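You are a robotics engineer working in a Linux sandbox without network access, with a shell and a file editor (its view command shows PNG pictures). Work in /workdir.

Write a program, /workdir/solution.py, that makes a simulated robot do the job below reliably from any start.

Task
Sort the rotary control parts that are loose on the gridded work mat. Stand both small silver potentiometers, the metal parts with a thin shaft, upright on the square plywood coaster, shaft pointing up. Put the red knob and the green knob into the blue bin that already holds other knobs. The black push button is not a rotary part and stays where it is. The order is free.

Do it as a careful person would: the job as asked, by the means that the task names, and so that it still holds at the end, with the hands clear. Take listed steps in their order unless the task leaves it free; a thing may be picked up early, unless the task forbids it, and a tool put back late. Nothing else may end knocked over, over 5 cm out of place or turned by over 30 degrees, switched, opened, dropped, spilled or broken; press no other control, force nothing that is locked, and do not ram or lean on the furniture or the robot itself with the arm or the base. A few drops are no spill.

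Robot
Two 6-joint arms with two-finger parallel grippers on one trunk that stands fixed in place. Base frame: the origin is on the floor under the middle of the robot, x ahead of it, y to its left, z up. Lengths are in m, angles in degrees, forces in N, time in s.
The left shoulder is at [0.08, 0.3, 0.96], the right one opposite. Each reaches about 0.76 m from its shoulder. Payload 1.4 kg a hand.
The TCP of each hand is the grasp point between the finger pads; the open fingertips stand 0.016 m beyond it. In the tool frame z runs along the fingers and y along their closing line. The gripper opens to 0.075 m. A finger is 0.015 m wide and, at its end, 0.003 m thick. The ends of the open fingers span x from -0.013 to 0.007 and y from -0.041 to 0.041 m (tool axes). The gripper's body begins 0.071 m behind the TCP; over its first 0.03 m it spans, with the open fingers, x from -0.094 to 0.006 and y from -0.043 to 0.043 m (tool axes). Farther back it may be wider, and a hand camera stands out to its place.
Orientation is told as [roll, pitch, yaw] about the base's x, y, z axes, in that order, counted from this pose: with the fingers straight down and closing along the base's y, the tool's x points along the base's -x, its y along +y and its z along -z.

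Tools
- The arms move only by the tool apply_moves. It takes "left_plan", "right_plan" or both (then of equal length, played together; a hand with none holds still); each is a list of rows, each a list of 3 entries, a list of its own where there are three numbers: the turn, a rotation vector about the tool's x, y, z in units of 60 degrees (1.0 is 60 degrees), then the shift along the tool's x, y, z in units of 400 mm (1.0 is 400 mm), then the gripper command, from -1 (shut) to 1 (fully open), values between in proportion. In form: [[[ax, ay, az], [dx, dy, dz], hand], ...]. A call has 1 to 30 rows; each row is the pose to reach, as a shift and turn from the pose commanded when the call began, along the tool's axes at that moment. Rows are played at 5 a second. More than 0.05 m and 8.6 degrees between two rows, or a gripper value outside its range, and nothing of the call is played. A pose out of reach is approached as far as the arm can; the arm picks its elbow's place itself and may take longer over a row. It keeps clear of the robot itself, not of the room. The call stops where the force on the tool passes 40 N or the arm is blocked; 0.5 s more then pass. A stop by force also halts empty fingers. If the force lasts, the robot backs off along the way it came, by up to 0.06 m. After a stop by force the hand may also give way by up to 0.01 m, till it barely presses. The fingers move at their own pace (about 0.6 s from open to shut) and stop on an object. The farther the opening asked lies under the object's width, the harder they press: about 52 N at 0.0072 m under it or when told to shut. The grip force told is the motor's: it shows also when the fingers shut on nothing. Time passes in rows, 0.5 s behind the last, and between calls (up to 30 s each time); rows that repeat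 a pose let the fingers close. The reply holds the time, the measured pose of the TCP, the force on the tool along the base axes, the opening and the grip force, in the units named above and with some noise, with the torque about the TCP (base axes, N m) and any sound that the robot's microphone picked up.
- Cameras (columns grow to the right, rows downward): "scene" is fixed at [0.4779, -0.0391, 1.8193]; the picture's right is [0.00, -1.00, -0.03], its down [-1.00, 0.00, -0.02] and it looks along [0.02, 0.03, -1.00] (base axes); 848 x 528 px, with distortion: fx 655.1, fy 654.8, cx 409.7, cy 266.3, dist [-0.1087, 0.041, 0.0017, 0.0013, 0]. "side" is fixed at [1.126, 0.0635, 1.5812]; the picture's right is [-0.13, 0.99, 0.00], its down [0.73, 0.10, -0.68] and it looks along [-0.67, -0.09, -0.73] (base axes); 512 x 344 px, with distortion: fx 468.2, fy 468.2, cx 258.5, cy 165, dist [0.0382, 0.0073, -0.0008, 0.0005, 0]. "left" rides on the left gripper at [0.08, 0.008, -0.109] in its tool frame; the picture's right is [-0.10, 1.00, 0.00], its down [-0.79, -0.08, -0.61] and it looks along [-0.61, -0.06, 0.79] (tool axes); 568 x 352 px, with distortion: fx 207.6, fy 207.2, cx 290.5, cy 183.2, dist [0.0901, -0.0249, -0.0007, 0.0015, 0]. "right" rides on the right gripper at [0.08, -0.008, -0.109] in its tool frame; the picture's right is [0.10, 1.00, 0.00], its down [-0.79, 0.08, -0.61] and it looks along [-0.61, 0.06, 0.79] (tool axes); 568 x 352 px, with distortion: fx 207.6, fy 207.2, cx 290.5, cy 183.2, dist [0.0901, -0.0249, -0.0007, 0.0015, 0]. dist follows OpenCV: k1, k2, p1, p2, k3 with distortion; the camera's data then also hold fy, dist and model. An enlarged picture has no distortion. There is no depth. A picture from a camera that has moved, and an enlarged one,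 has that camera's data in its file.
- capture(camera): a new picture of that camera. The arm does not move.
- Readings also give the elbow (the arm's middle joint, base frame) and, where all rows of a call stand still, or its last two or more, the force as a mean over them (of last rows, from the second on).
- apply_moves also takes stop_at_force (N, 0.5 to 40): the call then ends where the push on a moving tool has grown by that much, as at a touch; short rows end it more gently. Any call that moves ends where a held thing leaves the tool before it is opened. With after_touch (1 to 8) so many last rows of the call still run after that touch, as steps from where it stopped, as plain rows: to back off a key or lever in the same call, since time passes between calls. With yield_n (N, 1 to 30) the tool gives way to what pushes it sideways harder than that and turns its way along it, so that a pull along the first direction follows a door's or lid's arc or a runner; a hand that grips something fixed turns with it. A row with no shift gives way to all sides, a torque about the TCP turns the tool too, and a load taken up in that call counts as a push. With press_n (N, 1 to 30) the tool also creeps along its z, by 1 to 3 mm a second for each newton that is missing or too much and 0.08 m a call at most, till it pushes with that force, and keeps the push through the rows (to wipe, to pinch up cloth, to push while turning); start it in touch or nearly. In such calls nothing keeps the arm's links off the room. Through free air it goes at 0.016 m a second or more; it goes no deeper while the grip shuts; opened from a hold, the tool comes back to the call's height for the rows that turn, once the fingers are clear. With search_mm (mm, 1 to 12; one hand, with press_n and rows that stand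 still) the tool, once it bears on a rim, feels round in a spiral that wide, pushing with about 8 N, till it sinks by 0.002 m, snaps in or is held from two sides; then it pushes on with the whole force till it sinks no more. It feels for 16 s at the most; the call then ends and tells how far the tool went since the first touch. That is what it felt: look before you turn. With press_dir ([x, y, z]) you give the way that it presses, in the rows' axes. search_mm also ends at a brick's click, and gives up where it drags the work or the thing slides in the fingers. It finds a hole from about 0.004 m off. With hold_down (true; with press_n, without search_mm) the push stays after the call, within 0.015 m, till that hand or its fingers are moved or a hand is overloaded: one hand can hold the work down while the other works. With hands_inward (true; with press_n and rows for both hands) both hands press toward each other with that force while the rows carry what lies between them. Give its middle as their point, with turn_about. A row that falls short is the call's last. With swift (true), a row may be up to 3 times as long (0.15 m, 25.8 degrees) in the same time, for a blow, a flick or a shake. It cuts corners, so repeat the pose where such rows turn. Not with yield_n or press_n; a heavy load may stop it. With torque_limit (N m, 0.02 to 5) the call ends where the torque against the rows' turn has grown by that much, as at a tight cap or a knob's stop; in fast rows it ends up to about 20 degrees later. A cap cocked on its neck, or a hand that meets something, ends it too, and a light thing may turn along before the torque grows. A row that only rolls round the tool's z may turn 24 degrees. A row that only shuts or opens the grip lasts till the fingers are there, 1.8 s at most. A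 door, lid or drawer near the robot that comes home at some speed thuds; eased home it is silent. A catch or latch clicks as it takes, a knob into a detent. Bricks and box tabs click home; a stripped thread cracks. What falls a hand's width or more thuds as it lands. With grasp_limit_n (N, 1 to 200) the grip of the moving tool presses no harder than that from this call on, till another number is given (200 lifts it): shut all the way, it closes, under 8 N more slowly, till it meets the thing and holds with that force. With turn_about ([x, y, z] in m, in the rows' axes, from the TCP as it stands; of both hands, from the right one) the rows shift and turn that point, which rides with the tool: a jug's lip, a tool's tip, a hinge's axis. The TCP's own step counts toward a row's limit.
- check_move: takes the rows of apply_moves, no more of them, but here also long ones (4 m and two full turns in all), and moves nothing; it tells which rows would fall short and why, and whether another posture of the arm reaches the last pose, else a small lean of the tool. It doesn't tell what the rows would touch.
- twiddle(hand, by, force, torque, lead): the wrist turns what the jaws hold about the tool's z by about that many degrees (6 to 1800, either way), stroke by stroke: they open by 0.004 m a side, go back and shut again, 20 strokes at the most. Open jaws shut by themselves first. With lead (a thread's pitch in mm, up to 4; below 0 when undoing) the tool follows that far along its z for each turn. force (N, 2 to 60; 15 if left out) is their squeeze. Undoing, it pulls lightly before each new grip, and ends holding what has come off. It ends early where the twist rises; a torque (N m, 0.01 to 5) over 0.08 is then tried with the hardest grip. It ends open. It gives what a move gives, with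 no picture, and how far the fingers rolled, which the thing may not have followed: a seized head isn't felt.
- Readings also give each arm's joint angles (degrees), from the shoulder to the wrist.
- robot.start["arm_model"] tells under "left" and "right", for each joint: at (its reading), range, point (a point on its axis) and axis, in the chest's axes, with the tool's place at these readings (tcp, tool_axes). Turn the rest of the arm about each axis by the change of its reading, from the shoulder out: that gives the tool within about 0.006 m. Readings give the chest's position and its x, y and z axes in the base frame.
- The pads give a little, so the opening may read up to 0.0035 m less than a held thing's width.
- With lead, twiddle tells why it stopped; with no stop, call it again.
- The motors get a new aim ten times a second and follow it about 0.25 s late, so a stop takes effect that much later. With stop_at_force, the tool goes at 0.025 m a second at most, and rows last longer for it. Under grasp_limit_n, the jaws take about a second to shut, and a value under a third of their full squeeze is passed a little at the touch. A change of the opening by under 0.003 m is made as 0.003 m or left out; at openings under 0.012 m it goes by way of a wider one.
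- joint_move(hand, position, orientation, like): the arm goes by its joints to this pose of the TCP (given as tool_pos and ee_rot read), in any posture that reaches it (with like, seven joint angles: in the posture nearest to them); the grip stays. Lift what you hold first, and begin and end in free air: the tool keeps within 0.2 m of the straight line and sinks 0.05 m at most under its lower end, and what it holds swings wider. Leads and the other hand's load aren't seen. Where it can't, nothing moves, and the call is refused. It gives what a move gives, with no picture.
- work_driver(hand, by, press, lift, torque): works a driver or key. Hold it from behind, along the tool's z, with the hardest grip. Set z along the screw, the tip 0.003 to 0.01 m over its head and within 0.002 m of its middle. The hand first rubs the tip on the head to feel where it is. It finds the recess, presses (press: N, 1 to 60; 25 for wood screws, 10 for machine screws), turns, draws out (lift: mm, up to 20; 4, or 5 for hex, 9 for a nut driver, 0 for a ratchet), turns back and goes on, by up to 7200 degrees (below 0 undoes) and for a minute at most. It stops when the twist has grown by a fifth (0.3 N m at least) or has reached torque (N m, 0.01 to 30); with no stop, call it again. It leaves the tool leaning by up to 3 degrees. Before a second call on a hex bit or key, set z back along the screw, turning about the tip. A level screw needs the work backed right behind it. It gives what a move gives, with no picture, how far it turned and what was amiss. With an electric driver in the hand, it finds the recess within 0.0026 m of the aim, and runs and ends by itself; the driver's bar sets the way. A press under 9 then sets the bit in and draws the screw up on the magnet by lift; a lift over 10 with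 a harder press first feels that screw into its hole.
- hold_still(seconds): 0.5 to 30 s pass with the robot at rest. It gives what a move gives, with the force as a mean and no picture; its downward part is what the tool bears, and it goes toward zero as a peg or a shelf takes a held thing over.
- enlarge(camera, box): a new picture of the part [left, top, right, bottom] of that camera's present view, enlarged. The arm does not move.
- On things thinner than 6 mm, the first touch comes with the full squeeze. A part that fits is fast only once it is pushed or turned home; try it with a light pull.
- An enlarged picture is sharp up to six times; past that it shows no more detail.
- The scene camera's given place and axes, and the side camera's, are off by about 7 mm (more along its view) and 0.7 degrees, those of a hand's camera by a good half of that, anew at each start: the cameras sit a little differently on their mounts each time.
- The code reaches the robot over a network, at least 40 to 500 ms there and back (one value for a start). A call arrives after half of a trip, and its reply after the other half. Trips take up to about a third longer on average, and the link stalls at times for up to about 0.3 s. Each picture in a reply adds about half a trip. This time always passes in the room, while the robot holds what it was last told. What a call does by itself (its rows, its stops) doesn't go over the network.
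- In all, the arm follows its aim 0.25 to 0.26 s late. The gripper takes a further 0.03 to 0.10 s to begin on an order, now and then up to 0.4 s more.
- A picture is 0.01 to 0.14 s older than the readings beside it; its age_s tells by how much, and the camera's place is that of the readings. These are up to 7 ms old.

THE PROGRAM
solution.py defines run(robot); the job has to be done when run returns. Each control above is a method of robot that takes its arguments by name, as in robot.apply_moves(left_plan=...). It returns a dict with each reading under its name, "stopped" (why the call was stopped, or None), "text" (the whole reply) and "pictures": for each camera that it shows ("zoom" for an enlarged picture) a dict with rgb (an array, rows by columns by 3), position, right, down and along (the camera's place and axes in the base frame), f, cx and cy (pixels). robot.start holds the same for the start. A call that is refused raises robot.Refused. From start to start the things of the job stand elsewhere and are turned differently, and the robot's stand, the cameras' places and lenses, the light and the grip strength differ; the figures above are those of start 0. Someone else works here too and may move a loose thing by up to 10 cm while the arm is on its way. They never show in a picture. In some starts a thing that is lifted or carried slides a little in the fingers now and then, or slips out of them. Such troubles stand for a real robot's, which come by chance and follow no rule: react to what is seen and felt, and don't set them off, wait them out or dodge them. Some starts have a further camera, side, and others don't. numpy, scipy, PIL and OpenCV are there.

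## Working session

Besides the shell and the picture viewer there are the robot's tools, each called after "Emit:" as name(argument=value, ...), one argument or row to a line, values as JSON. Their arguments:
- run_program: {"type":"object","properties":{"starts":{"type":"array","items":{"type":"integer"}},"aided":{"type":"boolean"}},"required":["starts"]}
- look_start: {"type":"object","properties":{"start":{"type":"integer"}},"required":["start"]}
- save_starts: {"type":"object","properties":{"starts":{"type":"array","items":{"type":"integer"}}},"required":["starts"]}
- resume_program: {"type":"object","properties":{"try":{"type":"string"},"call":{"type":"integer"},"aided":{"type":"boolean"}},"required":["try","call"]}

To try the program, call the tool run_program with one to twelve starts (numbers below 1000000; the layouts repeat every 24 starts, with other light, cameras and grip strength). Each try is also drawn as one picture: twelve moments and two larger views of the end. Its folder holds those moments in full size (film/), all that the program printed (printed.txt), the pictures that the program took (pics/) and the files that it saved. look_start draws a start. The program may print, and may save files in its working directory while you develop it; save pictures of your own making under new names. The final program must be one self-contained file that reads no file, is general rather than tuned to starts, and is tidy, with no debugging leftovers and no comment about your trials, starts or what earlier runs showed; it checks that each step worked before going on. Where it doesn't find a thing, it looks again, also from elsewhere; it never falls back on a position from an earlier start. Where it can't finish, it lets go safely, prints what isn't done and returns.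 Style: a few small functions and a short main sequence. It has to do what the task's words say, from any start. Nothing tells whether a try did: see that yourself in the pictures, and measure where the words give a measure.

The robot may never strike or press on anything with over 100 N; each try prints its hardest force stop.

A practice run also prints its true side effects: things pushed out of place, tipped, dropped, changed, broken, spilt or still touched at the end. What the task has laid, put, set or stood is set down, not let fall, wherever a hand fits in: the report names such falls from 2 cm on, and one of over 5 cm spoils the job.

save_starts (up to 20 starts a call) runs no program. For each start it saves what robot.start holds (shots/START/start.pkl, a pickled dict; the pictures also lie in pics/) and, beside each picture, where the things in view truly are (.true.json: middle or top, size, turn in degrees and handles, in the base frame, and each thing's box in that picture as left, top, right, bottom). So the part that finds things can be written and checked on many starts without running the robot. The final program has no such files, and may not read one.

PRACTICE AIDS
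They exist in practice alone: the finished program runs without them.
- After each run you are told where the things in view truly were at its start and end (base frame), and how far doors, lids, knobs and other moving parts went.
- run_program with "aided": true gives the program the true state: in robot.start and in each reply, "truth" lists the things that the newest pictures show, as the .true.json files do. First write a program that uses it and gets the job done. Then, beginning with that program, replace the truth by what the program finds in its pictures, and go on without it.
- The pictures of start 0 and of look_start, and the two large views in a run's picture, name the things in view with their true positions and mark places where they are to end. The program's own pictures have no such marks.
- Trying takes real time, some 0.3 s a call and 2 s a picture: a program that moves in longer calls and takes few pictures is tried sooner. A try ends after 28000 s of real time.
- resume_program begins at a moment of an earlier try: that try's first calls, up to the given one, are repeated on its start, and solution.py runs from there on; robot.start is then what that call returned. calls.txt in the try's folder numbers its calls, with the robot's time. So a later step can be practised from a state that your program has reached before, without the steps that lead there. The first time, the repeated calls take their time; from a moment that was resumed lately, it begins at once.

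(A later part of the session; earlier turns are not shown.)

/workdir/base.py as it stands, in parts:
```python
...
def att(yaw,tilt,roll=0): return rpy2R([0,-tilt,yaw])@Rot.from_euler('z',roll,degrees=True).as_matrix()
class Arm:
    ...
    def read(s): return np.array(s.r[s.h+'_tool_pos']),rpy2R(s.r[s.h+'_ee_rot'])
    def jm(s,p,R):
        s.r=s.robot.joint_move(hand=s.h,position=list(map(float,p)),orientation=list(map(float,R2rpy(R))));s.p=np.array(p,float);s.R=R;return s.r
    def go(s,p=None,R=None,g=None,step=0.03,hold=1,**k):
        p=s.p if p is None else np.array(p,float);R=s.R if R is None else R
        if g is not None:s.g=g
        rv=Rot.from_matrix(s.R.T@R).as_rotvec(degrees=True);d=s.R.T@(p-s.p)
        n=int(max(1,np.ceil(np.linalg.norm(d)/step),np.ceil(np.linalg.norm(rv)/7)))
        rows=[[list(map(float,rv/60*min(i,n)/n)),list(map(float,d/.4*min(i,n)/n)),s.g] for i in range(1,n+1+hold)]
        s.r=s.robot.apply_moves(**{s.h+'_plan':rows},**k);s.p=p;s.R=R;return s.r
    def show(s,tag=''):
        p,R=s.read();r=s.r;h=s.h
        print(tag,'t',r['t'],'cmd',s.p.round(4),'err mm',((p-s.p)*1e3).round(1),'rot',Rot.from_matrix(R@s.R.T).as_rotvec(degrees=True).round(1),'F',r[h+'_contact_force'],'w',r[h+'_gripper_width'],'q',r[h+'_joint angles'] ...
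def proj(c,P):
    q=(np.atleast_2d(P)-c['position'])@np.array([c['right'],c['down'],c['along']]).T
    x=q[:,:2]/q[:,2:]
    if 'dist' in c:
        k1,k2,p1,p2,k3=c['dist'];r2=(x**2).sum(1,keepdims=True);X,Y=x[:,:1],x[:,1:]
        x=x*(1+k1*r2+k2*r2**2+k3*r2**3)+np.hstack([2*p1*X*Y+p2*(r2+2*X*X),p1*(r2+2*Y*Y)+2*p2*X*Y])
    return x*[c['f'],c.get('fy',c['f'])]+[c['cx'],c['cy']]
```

Emit:
run_program(
  starts=[0],
)

```text
start 0: the program crashed; ended at 5 s after 4 calls; force stops 0; side effects: none; picture: runs/004_start0/film.png
truly, at the start (base frame, m): potentiometer middle [0.555, 0.0, 0.824], turned -115.0 degrees; plywood coaster middle [0.62, 0.239, 0.815], turned -132.0 degrees; potentiometer middle [0.602, 0.151, 0.824], turned 122.0 degrees; molded knob middle [0.553, -0.275, 0.819], turned -22.0 degrees; bin for knobs top [0.705, -0.221, 0.816], turned -90.0 degrees; molded knob middle [0.533, -0.174, 0.819], turned -163.0 degrees; molded knob middle [0.634, -0.255, 0.822], turned -94.0 degrees; molded knob middle [0.634, -0.217, 0.822], turned -87.0 degrees; molded knob middle [0.634, -0.18, 0.822], turned -94.0 degrees; molded knob middle [0.67, -0.253, 0.822], turned -91.0 degrees; molded knob middle [0.67, -0.217, 0.822], turned -88.0 degrees; molded knob middle [0.67, -0.18, 0.822], turned -90.0 degrees; arcade button middle [0.555, -0.041, 0.823], turned -90.0 degrees; bin for knobs middle [0.705, -0.221, 0.858], turned -90.0 degrees; middle cabinet first drawer middle [0.697, 0.4, 0.595], slid to 0.0 (shut 0.0, open 0.383)
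truly, at the end (base frame, m): potentiometer middle [0.555, 0.0, 0.824], turned -115.0 degrees; plywood coaster middle [0.62, 0.239, 0.815], turned -132.0 degrees; potentiometer middle [0.602, 0.151, 0.824], turned 122.0 degrees; molded knob middle [0.553, -0.275, 0.819], turned -22.0 degrees; bin for knobs top [0.705, -0.221, 0.816], turned -90.0 degrees; molded knob middle [0.533, -0.174, 0.819], turned -163.0 degrees; molded knob middle [0.634, -0.255, 0.822], turned -94.0 degrees; molded knob middle [0.634, -0.217, 0.822], turned -87.0 degrees; molded knob middle [0.634, -0.18, 0.822], turned -94.0 degrees; molded knob middle [0.67, -0.253, 0.822], turned -91.0 degrees; molded knob middle [0.67, -0.217, 0.822], turned -88.0 degrees; molded knob middle [0.67, -0.18, 0.822], turned -90.0 degrees; arcade button middle [0.555, -0.041, 0.823], turned -90.0 degrees; bin for knobs middle [0.705, -0.221, 0.858], turned -90.0 degrees
truly, parts that move: middle cabinet first drawer slides from 0 (shut) to 383 (open) mm: 0 at the start, 0 to 0 on the way, 0 at the end
 t 1.6 cmd [0.4 0.3 1. ] err mm [-0.4  2.2  1.5] rot [-0.  -0.4 -0.1] F [-5.2, 0.3, -2.3] w 0.0752 q [-0.2, 25.4, 0.0, 68.3, 85.7, 90.3, -0.3] 
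t: 1.6
left_tool_pos: [0.3996, 0.3022, 1.0015]
left_ee_rot: [0.3, -0.5, -0.1]
left_contact_force: [-5.2, 0.3, -2.3]
left_torque: [-0.02, -0.01, -0.04]
left_gripper_width: 0.0752
left_grip_force: 0.0
left_joint angles: [-0.2, 25.4, 0.0, 68.3, 85.7, 90.3, -0.3]
left_elbow: [0.193, 0.3001, 1.199]
right_tool_pos: [0.3975, -0.3012, 0.8843]
right_ee_rot: [0.1, -0.1, 0.0]
right_contact_force: [0.9, 0.3, -0.2]
right_torque: [-0.02, -0.04, -0.03]
right_gripper_width: 0.0752
right_grip_force: 0.0
right_joint angles: [-0.2, 26.8, 0.0, 93.3, 59.8, 89.9, -0.2]
right_elbow: [0.199, -0.301, 1.196]
left joints allow a turn about the tool's z of: [120.0, -120.0]
chest position: [0.0001, 0.0, 0.9599]
chest axes: [[1.0, 0.0, 0.0], [0.0, 1.0, 0.0], [0.0, 0.0, 1.0]]
[]
 t 3.1 cmd [ 0.36 -0.11  1.15] err mm [ 2.8 -0.7  0.6] rot [-0.2  0.3  0.5] F [4.1, -3.7, 2.4] w 0.0752 q [44.2, 3.5, 0.0, 105.0, -16.2, 59.7, -0.8] 
Traceback (most recent call last):
  File "solution.py", line 40, in run
    a.go(g=g,hold=3);shot(f'{roll}_{g}')
                     ~~~~^^^^^^^^^^^^^^^
  File "solution.py", line 34, in shot
    z=robot.enlarge(camera='scene',box=[int(c[0]-200),int(c[1]-125),int(c[0]+200),int(c[1]+125)])['pictures']['zoom']
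      ~~~~~~~~~~~~~^^^^^^^^^^^^^^^^^^^^^^^^^^^^^^^^^^^^^^^^^^^^^^^^^^^^^^^^^^^^^^^^^^^^^^^^^^^^^^
Refused: 547 is not a number from 0 to 528
```

```bash
cd /workdir; cat base.py > solution.py; cat >> solution.py <<'E'
def run(robot):
    a=Arm(robot,'left');sc=robot.start['pictures']['scene'];log=[]
    def shot(name):
        p,R=a.read();c=proj(sc,p+R@[0,0,-0.1])[0]
        z=robot.enlarge(camera='scene',box=[max(0,int(c[0]-200)),max(0,int(c[1]-125)),min(848,int(c[0]+200)),min(528,int(c[1]+125))])['pictures']['zoom']
        log.append((name,p,R,z,a.r[a.h+'_gripper_width']))
    r=a.go([0.4,0.3,1.0])
    for yaw,tilt,roll in ((-75,88,0),(-75,88,90),(-75,88,-90)):
        a.jm([0.47,-0.11,1.15],att(yaw,tilt,roll));a.show()
        for g in (1,-0.2):
            a.go(g=g,hold=3);shot(f'{roll}_{g}')
    a.go(g=-1,hold=4)
    log.append(('own',*a.read(),robot.enlarge(camera='left',box=[170,120,410,270])['pictures']['zoom'],0))
    pickle.dump(log,open('log.pkl','wb'))
E
cat > geo.py <<'E'
from base import *
import glob
d=sorted(glob.glob('runs/*'))[-1]
log=pickle.load(open(d+'/log.pkl','rb'))
ims=[]
for name,p,R,z,w in log[:6]:
    roll=name.split('_')[0]
    ax=1 if roll=='0' else 0
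    S=2800
    zz,uu=np.meshgrid(np.arange(-0.27,0.03,1/S),np.arange(-0.11,0.11,1/S))
    P=np.zeros(zz.shape+(3,));P[...,2]=zz;P[...,ax]=uu
    uv=proj(z,p+P.reshape(-1,3)@R.T).reshape(zz.shape+(2,)).astype(np.float32)
    im=cv2.remap(z['rgb'][:,:,::-1],uv[...,0],uv[...,1],cv2.INTER_CUBIC)
    im=(255*(im/255.)**0.6).astype(np.uint8)
    for v in np.arange(-0.26,0.03,0.02):
        x=int((v+0.27)*S);cv2.putText(im,str(round(v*1000)),(x-12,12),0,0.4,(0,0,255))
        for u in np.arange(-0.1,0.11,0.02):
            y=int((u+0.11)*S);cv2.circle(im,(x,y),1,(0,255,255),-1)
            cv2.putText(im,'xy'[ax]+str(round(u*1000)),(0,y+4),0,0.4,(0,0,255))
    ims.append(im);print(name,w,R.T@(z['position']-p))
cv2.imwrite('viz/z.png',np.vstack([np.hstack(ims[i*2:i*2+2]) for i in range(3)]))
cv2.imwrite('viz/y.png',log[6][3]['rgb'][:,:,::-1])
E
```

```text
(no output)
```

Emit:
run_program(
  starts=[0],
)

```text
start 0: the program ran to its end; ended at 22 s after 18 calls; force stops 0; side effects: none; picture: runs/005_start0/film.png
truly, at the start (base frame, m): potentiometer middle [0.555, 0.0, 0.824], turned -115.0 degrees; plywood coaster middle [0.62, 0.239, 0.815], turned -132.0 degrees; potentiometer middle [0.602, 0.151, 0.824], turned 122.0 degrees; molded knob middle [0.553, -0.275, 0.819], turned -22.0 degrees; bin for knobs top [0.705, -0.221, 0.816], turned -90.0 degrees; molded knob middle [0.533, -0.174, 0.819], turned -163.0 degrees; molded knob middle [0.634, -0.255, 0.822], turned -94.0 degrees; molded knob middle [0.634, -0.217, 0.822], turned -87.0 degrees; molded knob middle [0.634, -0.18, 0.822], turned -94.0 degrees; molded knob middle [0.67, -0.253, 0.822], turned -91.0 degrees; molded knob middle [0.67, -0.217, 0.822], turned -88.0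 degrees; molded knob middle [0.67, -0.18, 0.822], turned -90.0 degrees; arcade button middle [0.555, -0.041, 0.823], turned -90.0 degrees; bin for knobs middle [0.705, -0.221, 0.858], turned -90.0 degrees; middle cabinet first drawer middle [0.697, 0.4, 0.595], slid to 0.0 (shut 0.0, open 0.383)
truly, at the end (base frame, m): potentiometer middle [0.555, 0.0, 0.824], turned -115.0 degrees; plywood coaster middle [0.62, 0.239, 0.815], turned -132.0 degrees; potentiometer middle [0.602, 0.151, 0.824], turned 122.0 degrees; molded knob middle [0.553, -0.275, 0.819], turned -22.0 degrees; bin for knobs top [0.705, -0.221, 0.816], turned -90.0 degrees; molded knob middle [0.533, -0.174, 0.819], turned -163.0 degrees; molded knob middle [0.634, -0.255, 0.822], turned -94.0 degrees; molded knob middle [0.634, -0.217, 0.822], turned -87.0 degrees; molded knob middle [0.634, -0.18, 0.822], turned -94.0 degrees; molded knob middle [0.67, -0.253, 0.822], turned -91.0 degrees; molded knob middle [0.67, -0.217, 0.822], turned -88.0 degrees; molded knob middle [0.67, -0.18, 0.822], turned -90.0 degrees; arcade button middle [0.555, -0.041, 0.823], turned -90.0 degrees; bin for knobs middle [0.705, -0.221, 0.858], turned -90.0 degrees
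truly, parts that move: middle cabinet first drawer slides from 0 (shut) to 383 (open) mm: 0 at the start, 0 to 0 on the way, 0 at the end
 t 3.1 cmd [ 0.47 -0.11  1.15] err mm [ 1.5 -1.9 -2.5] rot [0.1 0.3 0.3] F [6.8, -5.5, 3.0] w 0.0752 q [34.5, 22.4, 0.0, 81.9, -11.4, 49.9, -1.6] 
 t 8.3 cmd [ 0.47 -0.11  1.15] err mm [ 2.7 -0.9 -4.7] rot [ 0.3  0.9 -0.2] F [5.6, -3.0, 2.2] w 0.0304 q [38.6, 17.5, 0.0, 98.8, -23.2, 53.3, -91.0] 
 t 14.3 cmd [ 0.47 -0.11  1.15] err mm [-2.9 -0.1  4. ] rot [-0.1 -0.8 -0. ] F [-7.0, 3.8, -1.5] w 0.0304 q [30.4, 28.6, 0.0, 81.8, -18.0, 45.4, 87.6]
```

```bash
cd /workdir; python3 geo.py
```

```text
0_1 0.0752 [-0.6691606   0.02219019 -0.0954331 ]
0_-0.2 0.0304 [-0.66948469  0.02430382 -0.09537836]
90_1 0.0748 [ 0.01908225  0.67137706 -0.09840068]
90_-0.2 0.0304 [ 0.01932744  0.67137237 -0.09854161]
-90_1 0.0748 [-0.03867802 -0.662373   -0.0857303 ]
-90_-0.2 0.0304 [-0.03878433 -0.66255998 -0.08612239]
```

View /workdir/viz/z.png

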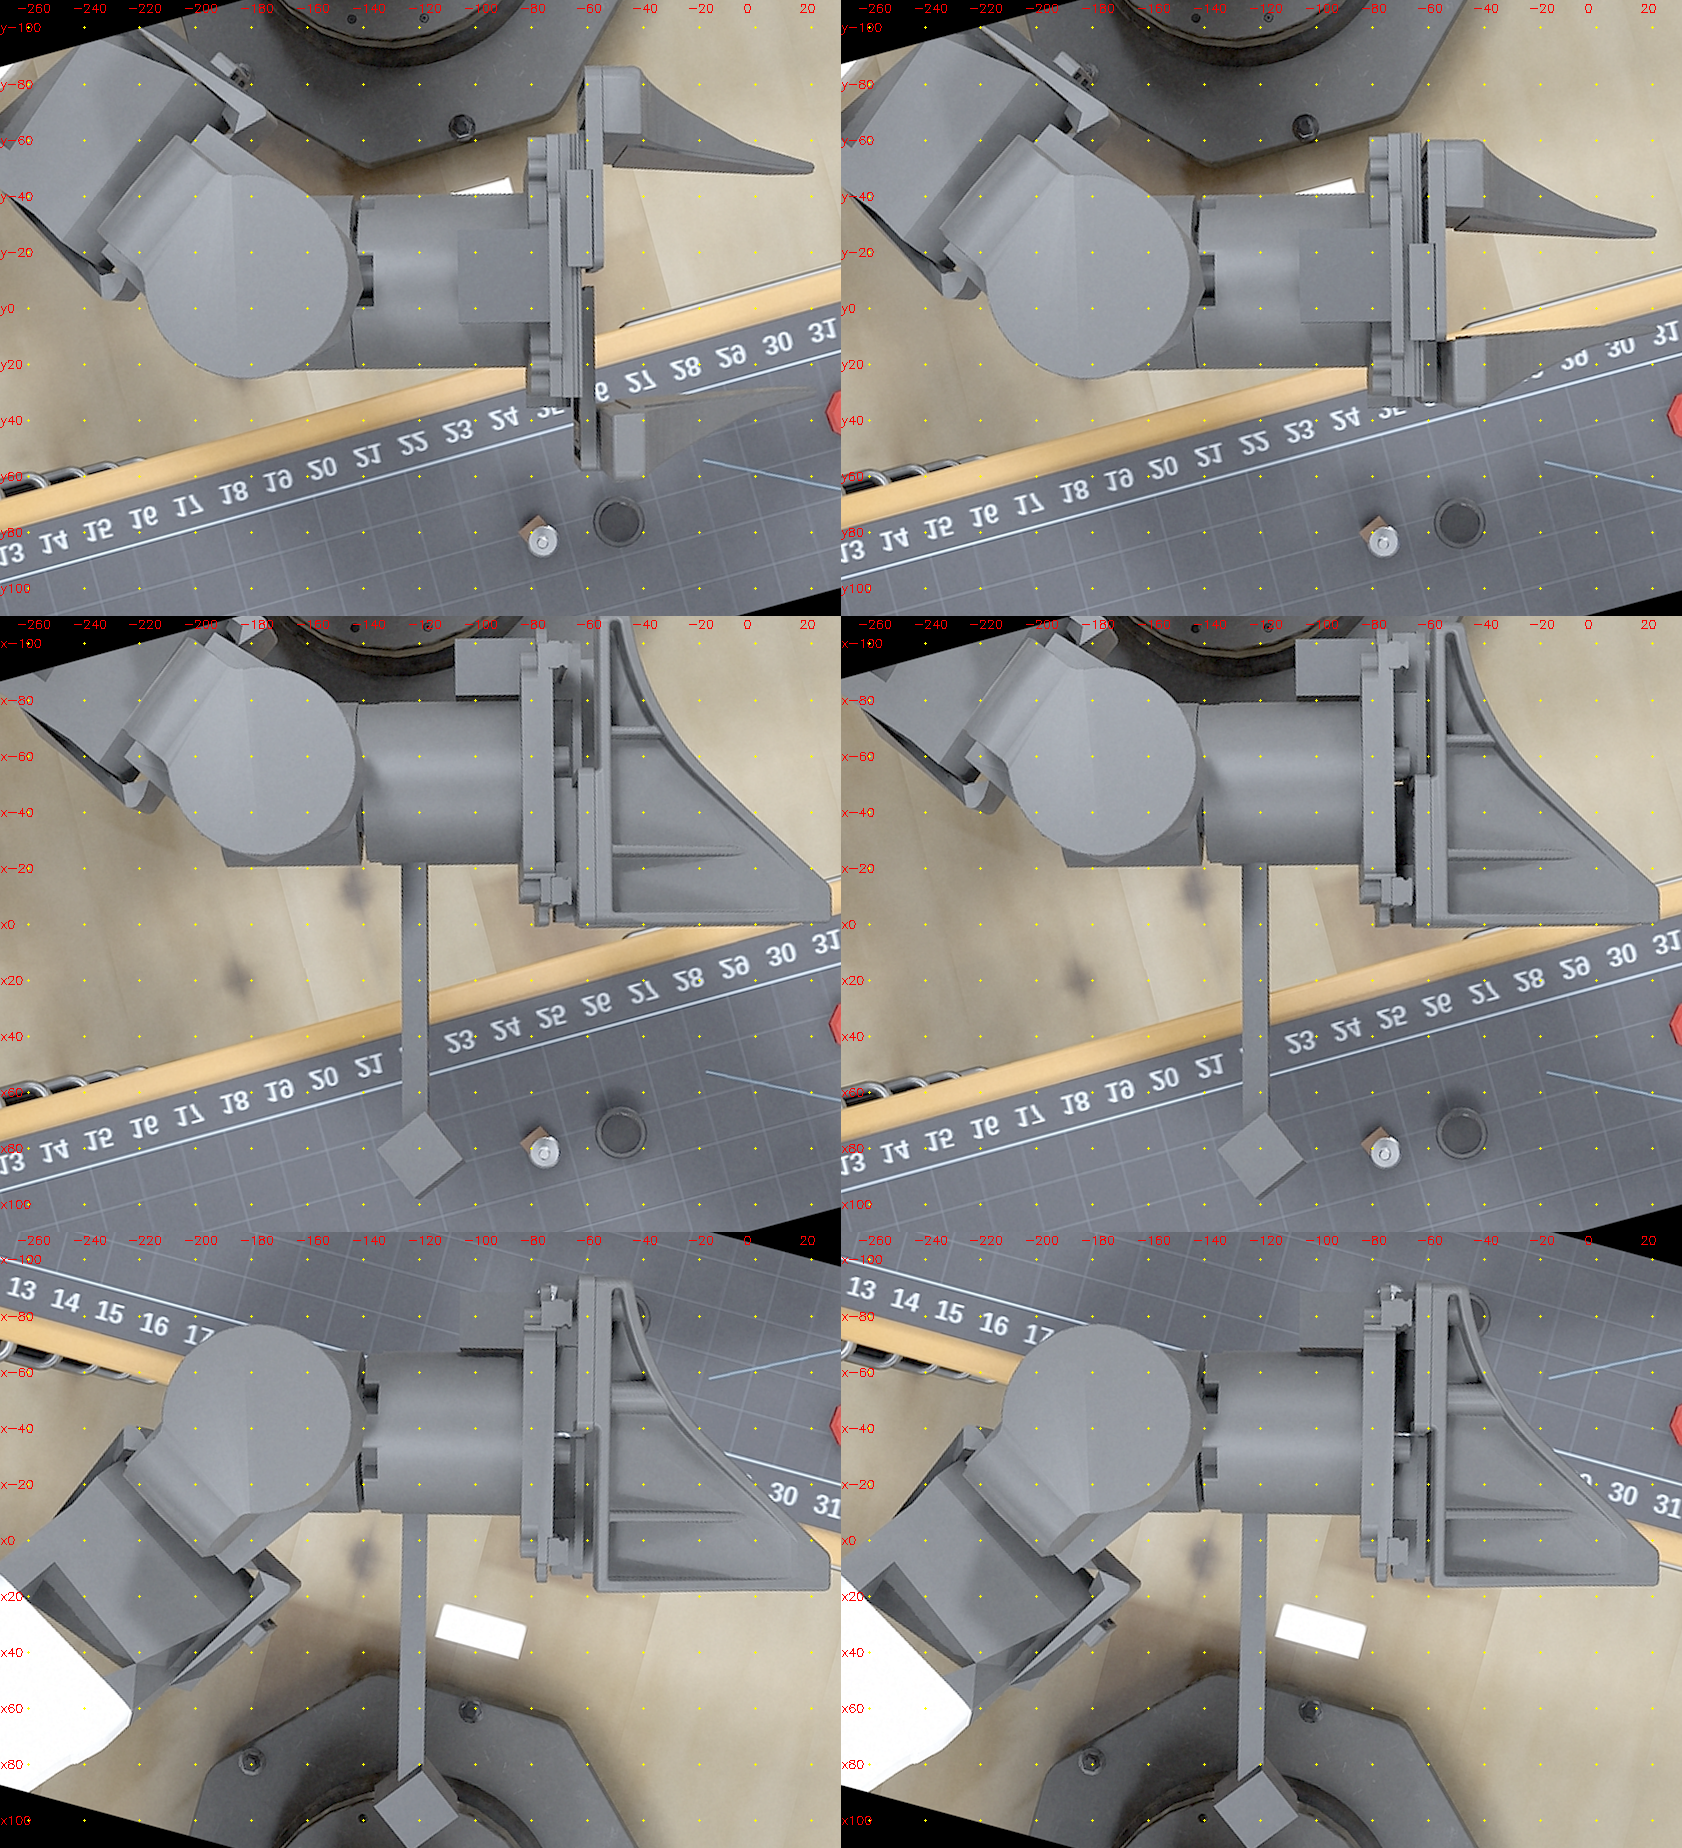

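```bash
cd /workdir; cat base.py > solution.py; cat >> solution.py <<'E'
def run(robot):
    a=Arm(robot,'left');log=[]
    tr=robot.start['truth'];tr=tr['things'] if isinstance(tr,dict) else tr
    pots=[np.array(t['centre']) for t in tr if t['name']=='potentiometer']
    def shot(name):
        log.append(dict(name=name,cmd=(a.p,a.R),read=a.read(),q=a.r['left_joint angles'],pic=robot.capture(camera='left')['pictures']['left'],zoom=robot.enlarge(camera='left',box=[190,100,390,224])['pictures']['zoom']))
    a.go([0.4,0.3,0.97])
    o=pots[1];yaw=np.degrees(np.arctan2(o[1]-.3,o[0]-.06))
    for tilt in (25,45):
        R=att(yaw,tilt);a.go(o+[0,0,0.12],R)
        for dz in (0.07,0.04,0.025):
            a.go(o+[0,0,dz],hold=3);a.show(f'{tilt} {dz}');shot(f'{tilt}_{dz}')
        a.go(o+[0,0,0.12])
    a.go([0.70,0.40,0.93],att(8,65));a.go([0.70,0.40,0.88]);a.show();shot('65')
    for z in (0.87,0.86,0.85,0.84,0.83):
        a.go([0.70,0.40,z],hold=2,step=0.005);a.show()
        if a.read()[0][2]-z>0.010:break
    shot('65low')
    a.go([0.70,0.40,0.93])
    pickle.dump((tr,log),open('log.pkl','wb'))
E
```

```text
(no output)
```

Emit:
run_program(
  starts=[0],
  aided=true,
)

```text
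start 0: the program ran to its end; ended at 36 s after 35 calls; force stops 0; side effects: none; picture: runs/006_start0/film.png
truly, at the start (base frame, m): potentiometer middle [0.555, 0.0, 0.824], turned -115.0 degrees; plywood coaster middle [0.62, 0.239, 0.815], turned -132.0 degrees; potentiometer middle [0.602, 0.151, 0.824], turned 122.0 degrees; molded knob middle [0.553, -0.275, 0.819], turned -22.0 degrees; bin for knobs top [0.705, -0.221, 0.816], turned -90.0 degrees; molded knob middle [0.533, -0.174, 0.819], turned -163.0 degrees; molded knob middle [0.634, -0.255, 0.822], turned -94.0 degrees; molded knob middle [0.634, -0.217, 0.822], turned -87.0 degrees; molded knob middle [0.634, -0.18, 0.822], turned -94.0 degrees; molded knob middle [0.67, -0.253, 0.822], turned -91.0 degrees; molded knob middle [0.67, -0.217, 0.822], turned -88.0 degrees; molded knob middle [0.67, -0.18, 0.822], turned -90.0 degrees; arcade button middle [0.555, -0.041, 0.823], turned -90.0 degrees; bin for knobs middle [0.705, -0.221, 0.858], turned -90.0 degrees; middle cabinet first drawer middle [0.697, 0.4, 0.595], slid to 0.0 (shut 0.0, open 0.383)
truly, at the end (base frame, m): potentiometer middle [0.555, 0.0, 0.824], turned -115.0 degrees; plywood coaster middle [0.62, 0.239, 0.815], turned -132.0 degrees; potentiometer middle [0.602, 0.151, 0.824], turned 122.0 degrees; molded knob middle [0.553, -0.275, 0.819], turned -22.0 degrees; bin for knobs top [0.705, -0.221, 0.816], turned -90.0 degrees; molded knob middle [0.533, -0.174, 0.819], turned -163.0 degrees; molded knob middle [0.634, -0.255, 0.822], turned -94.0 degrees; molded knob middle [0.634, -0.217, 0.822], turned -87.0 degrees; molded knob middle [0.634, -0.18, 0.822], turned -94.0 degrees; molded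 knob middle [0.67, -0.253, 0.822], turned -91.0 degrees; molded knob middle [0.67, -0.217, 0.822], turned -88.0 degrees; molded knob middle [0.67, -0.18, 0.822], turned -90.0 degrees; arcade button middle [0.555, -0.041, 0.823], turned -90.0 degrees; middle cabinet first drawer middle [0.697, 0.4, 0.595], slid to 0.0 (shut 0.0, open 0.383); bin for knobs middle [0.705, -0.221, 0.858], turned -90.0 degrees; gridded work mat middle [0.785, 0.024, 0.811], turned -90.0 degrees
truly, parts that move: middle cabinet first drawer slides from 0 (shut) to 383 (open) mm: 0 at the start, 0 to 0 on the way, 0 at the end; middle cabinet second drawer slides from 0 (shut) to 383 (open) mm: 0 at the start, 0 to 0 on the way, 0 at the end
25 0.07 t 5.7 cmd [0.602 0.151 0.894] err mm [-26.8  17.4  -7.1] rot [0.5 3.8 1.9] F [8.2, -2.0, 1.5] w 0.0752 q [14.2, 54.1, 0.0, 47.0, 57.7, 89.9, 0.9] 
25 0.04 t 7.6 cmd [0.602 0.151 0.864] err mm [-27.9  17.   -4.7] rot [0.4 3.5 1.9] F [6.5, -1.9, 1.3] w 0.0752 q [14.3, 53.5, 0.0, 54.4, 50.6, 89.9, 0.9] 
25 0.025 t 9.5 cmd [0.602 0.151 0.849] err mm [-28.9  16.9  -2.5] rot [0.4 3.4 1.8] F [5.7, -1.2, 0.0] w 0.0752 q [14.3, 53.5, 0.0, 57.4, 47.6, 89.9, 0.9] 
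45 0.07 t 14.8 cmd [0.602 0.151 0.894] err mm [-24.8  17.1  10.5] rot [0.1 2.1 1.9] F [1.8, -0.4, 2.9] w 0.0752 q [14.3, 32.2, 0.0, 88.3, 16.5, 90.2, 0.9] 
45 0.04 t 16.7 cmd [0.602 0.151 0.864] err mm [-27.3  17.8   7.2] rot [0.3 2.8 1.9] F [0.1, 0.4, 1.8] w 0.0752 q [14.3, 34.6, 0.0, 92.2, 11.0, 90.2, 0.9] 
45 0.025 t 18.7 cmd [0.602 0.151 0.849] err mm [-26.1  17.4   9. ] rot [0.1 2.3 1.9] F [0.5, 0.2, 2.0] w 0.0752 q [14.3, 35.9, 0.0, 93.6, 7.9, 90.2, 0.9] 
 t 24.8 cmd [0.7  0.4  0.88] err mm [-33.4  18.1   6.4] rot [0.7 2.  1.7] F [0.5, -1.1, 2.2] w 0.0752 q [-11.1, 43.2, 0.0, 88.5, -14.8, 89.2, -1.6] 
 t 26.9 cmd [0.7  0.4  0.87] err mm [-33.4  18.3   6.5] rot [0.7 2.  1.7] F [-0.6, 0.5, 2.8] w 0.0752 q [-11.1, 44.3, 0.0, 89.1, -16.5, 89.2, -1.6] 
 t 28.6 cmd [0.7  0.4  0.86] err mm [-33.2  18.4   7.3] rot [0.8 1.9 1.7] F [0.2, -0.3, 2.4] w 0.0752 q [-11.1, 45.4, 0.0, 89.6, -18.2, 89.2, -1.6] 
 t 30.2 cmd [0.7  0.4  0.85] err mm [-34.7  18.9   5.9] rot [0.7 2.1 1.8] F [0.2, -1.2, 0.6] w 0.0752 q [-11.2, 46.5, 0.0, 90.4, -19.9, 89.2, -1.6] 
 t 31.9 cmd [0.7  0.4  0.84] err mm [-33.9  19.2   7.9] rot [0.7 1.9 1.8] F [0.5, -0.9, 2.2] w 0.0752 q [-11.2, 47.6, 0.0, 90.6, -21.5, 89.1, -1.6] 
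 t 33.6 cmd [0.7  0.4  0.83] err mm [-33.8  19.2  17.4] rot [0.8 1.8 1.8] F [-0.9, 0.3, 7.8] w 0.0752 q [-11.2, 47.7, 0.0, 90.6, -21.6, 89.1, -1.6]
```

```bash
cd /workdir; cat > v1.py <<'E'
from base import *
import glob
d=sorted(glob.glob('runs/*'))[-1]
tr,log=pickle.load(open(d+'/log.pkl','rb'))
ims=[]
for l in log:
    for k in ('pic','zoom'):
        im=l[k]['rgb'][:,:,::-1].copy()
        for t in tr:
            if t['name']=='potentiometer':
                u=proj(l[k],np.array(t['centre'])+[0,0,0.011])[0];cv2.circle(im,tuple(np.clip(u,-999,999).astype(int).tolist()),3,(0,0,255),1)
        cv2.putText(im,l['name'],(5,20),0,0.6,(0,255,255))
        ims.append(cv2.resize(im,(500,310),interpolation=cv2.INTER_AREA))
cv2.imwrite('viz/z.png',np.vstack([np.hstack(ims[i*4:i*4+4]) for i in range(len(ims)//4)]))
E
python3 v1.py
```

```text
(no output)
```

View /workdir/viz/z.png

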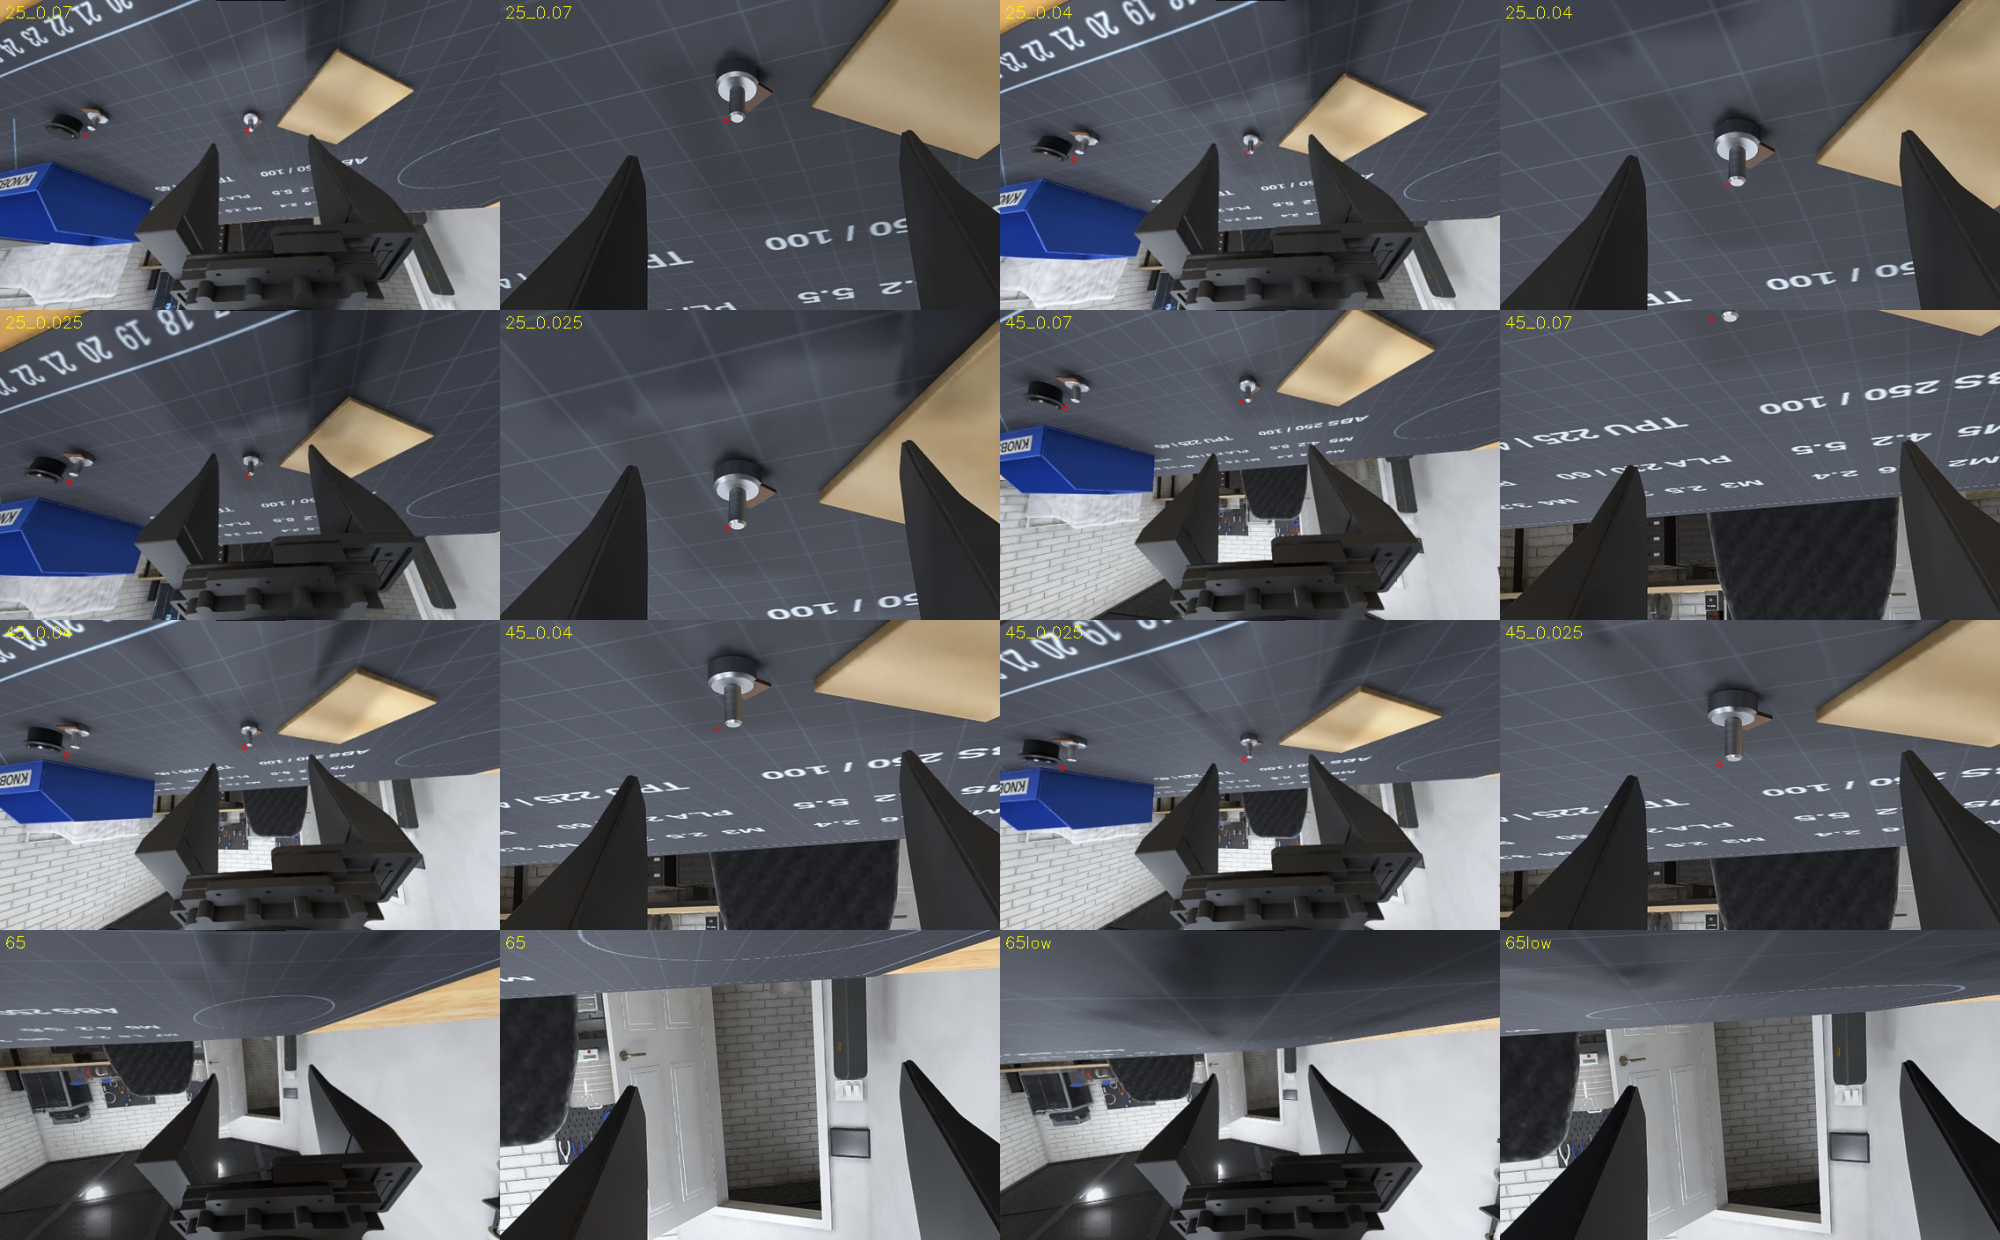

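```bash
cd /workdir
python3 - <<'E'
import json,numpy as np,cv2
from scipy.optimize import least_squares
from scipy.spatial.transform import Rotation as Rot
c=json.load(open('runs/003_start0/pics/003_zoom.json'))
px=np.array([(166,851),(438,887),(215,936),(468,968),(281,610),(517,637),(331,598),(553,622),(563,664)],float);px[:,1]-=500;px*= [512/768,346/500]
def f(v):
    d,a,h,hf=v[:3],v[3],v[4],v[5]
    P=np.array([(.095,-.065,.09),(.095,.065,.09),(.095,-.065,0),(.095,.065,0),(-.095+a,-.065,.09),(-.095+a,.065,.09),(-.095,-.065,hf),(-.095,.065,hf),(-.095,.065,0)])+[.705,-.221,.813]+d
    q=(P-c['position'])@np.array([c['right'],c['down'],c['along']]).T
    return (q[:,:2]/q[:,2:]*c['f']+[c['cx'],c['cy']]-px).ravel()
r=least_squares(f,[0,0,0,.03,0,.05]);print(r.x.round(4),r.fun.round(1))
E
cat > kin.py <<'E'
from base import *
class Kin:
    def __init__(s,start,h):
        m=start['arm_model'][h];k=[0,1,3,4,5,6];s.k=k
        s.at=np.array(m['at'])[k];s.pt=np.array(m['point'])[k]+start['chest position'];s.ax=np.array(m['axis'])[k];s.ax/=np.linalg.norm(s.ax,axis=1,keepdims=True)
        s.tcp=np.array(m['tcp'])+start['chest position'];s.R=Rot.from_matrix(np.array(m['tool_axes']).T).as_matrix()
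    def fk(s,q):
        p=s.tcp.copy();R=s.R
        for j in range(5,-1,-1):
            M=Rot.from_rotvec(s.ax[j]*(q[j]-s.at[j]),degrees=True).as_matrix();p=s.pt[j]+M@(p-s.pt[j]);R=M@R
        return p,R
    def ik(s,p,R,q0):
        from scipy.optimize import least_squares
        def f(q):
            a,B=s.fk(q);return np.r_[(a-p)*1e3,Rot.from_matrix(B@R.T).as_rotvec()*200]
        return least_squares(f,q0).x
E
cat base.py > solution.py; cat >> solution.py <<'E'
def run(robot):
    log=[];tr=robot.start['truth'];tr=tr['things'] if isinstance(tr,dict) else tr
    for h,sg in (('left',1),('right',-1)):
        a=Arm(robot,h)
        def rec(name,pic=False):
            log.append(dict(name=name,h=h,cmd=(a.p,a.R),read=a.read(),q=a.r[h+'_joint angles'],F=a.r[h+'_contact_force'],w=a.r[h+'_gripper_width']))
            if pic:log[-1].update(pic=robot.capture(camera=h)['pictures'][h])
        a.go(a.p+[0,0,0.08])
        tg=[np.array(t['centre']) for t in tr if t['name']==('potentiometer' if sg>0 else 'molded knob') and t['foot_top_z'][0]<.8145]
        o=min(tg,key=lambda t:np.hypot(t[0]-.06,t[1]-.3*sg));yaw=np.degrees(np.arctan2(o[1]-.3*sg,o[0]-.06));r=np.hypot(o[0]-.06,o[1]-.3*sg)
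        tilt=max(15,(r-.48)/.0042+10)
        a.jm(o+[-.06,0,0.12],att(yaw,tilt));rec('jm')
        def zooms():
            log[-1]['zoom']=robot.enlarge(camera=h,box=[150,40,430,214])['pictures']['zoom']
        for dz in (0.06,0.035):
            a.go(o+[-.01,0,dz],hold=2);rec('down',True);zooms()
        p0=a.p.copy()
        for ax in range(3):
            for d in (-.003,-.006,-.009,-.012,-.009,-.006,-.003,0):
                a.go(p0+np.eye(3)[ax]*d*(-1 if ax==2 else 1),hold=1);rec(f'{ax} {d}',d in (-.012,0))
        a.go(o+[-.06,0,0.08],att(yaw,48),hold=2);a.go(o+[-.04,0,0.04],hold=2);rec('48',True);zooms()
        for g in (1,0.2):
            a.go(g=g,hold=3);rec('fing');log[-1]['fing']=robot.enlarge(camera=h,box=[210,130,370,229])['pictures']['zoom']
        a.go(o+[-.1,0,0.1],g=1);a.go([.4,.3*sg,.93],att(0,10))
    pickle.dump((tr,log,{k:robot.start[k] for k in ('arm_model','chest position')}),open('log.pkl','wb'))
E
```

```text
[ 0.0047 -0.0016 -0.0112  0.0448  0.0036  0.0411] [-0.2  1.4 -0.1 -1.   2.6  0.1  1.1 -0.5 -2.2  0.3  1.9 -0.7 -2.2  0.6
 -0.2  0.3 -1.  -0.6]
```

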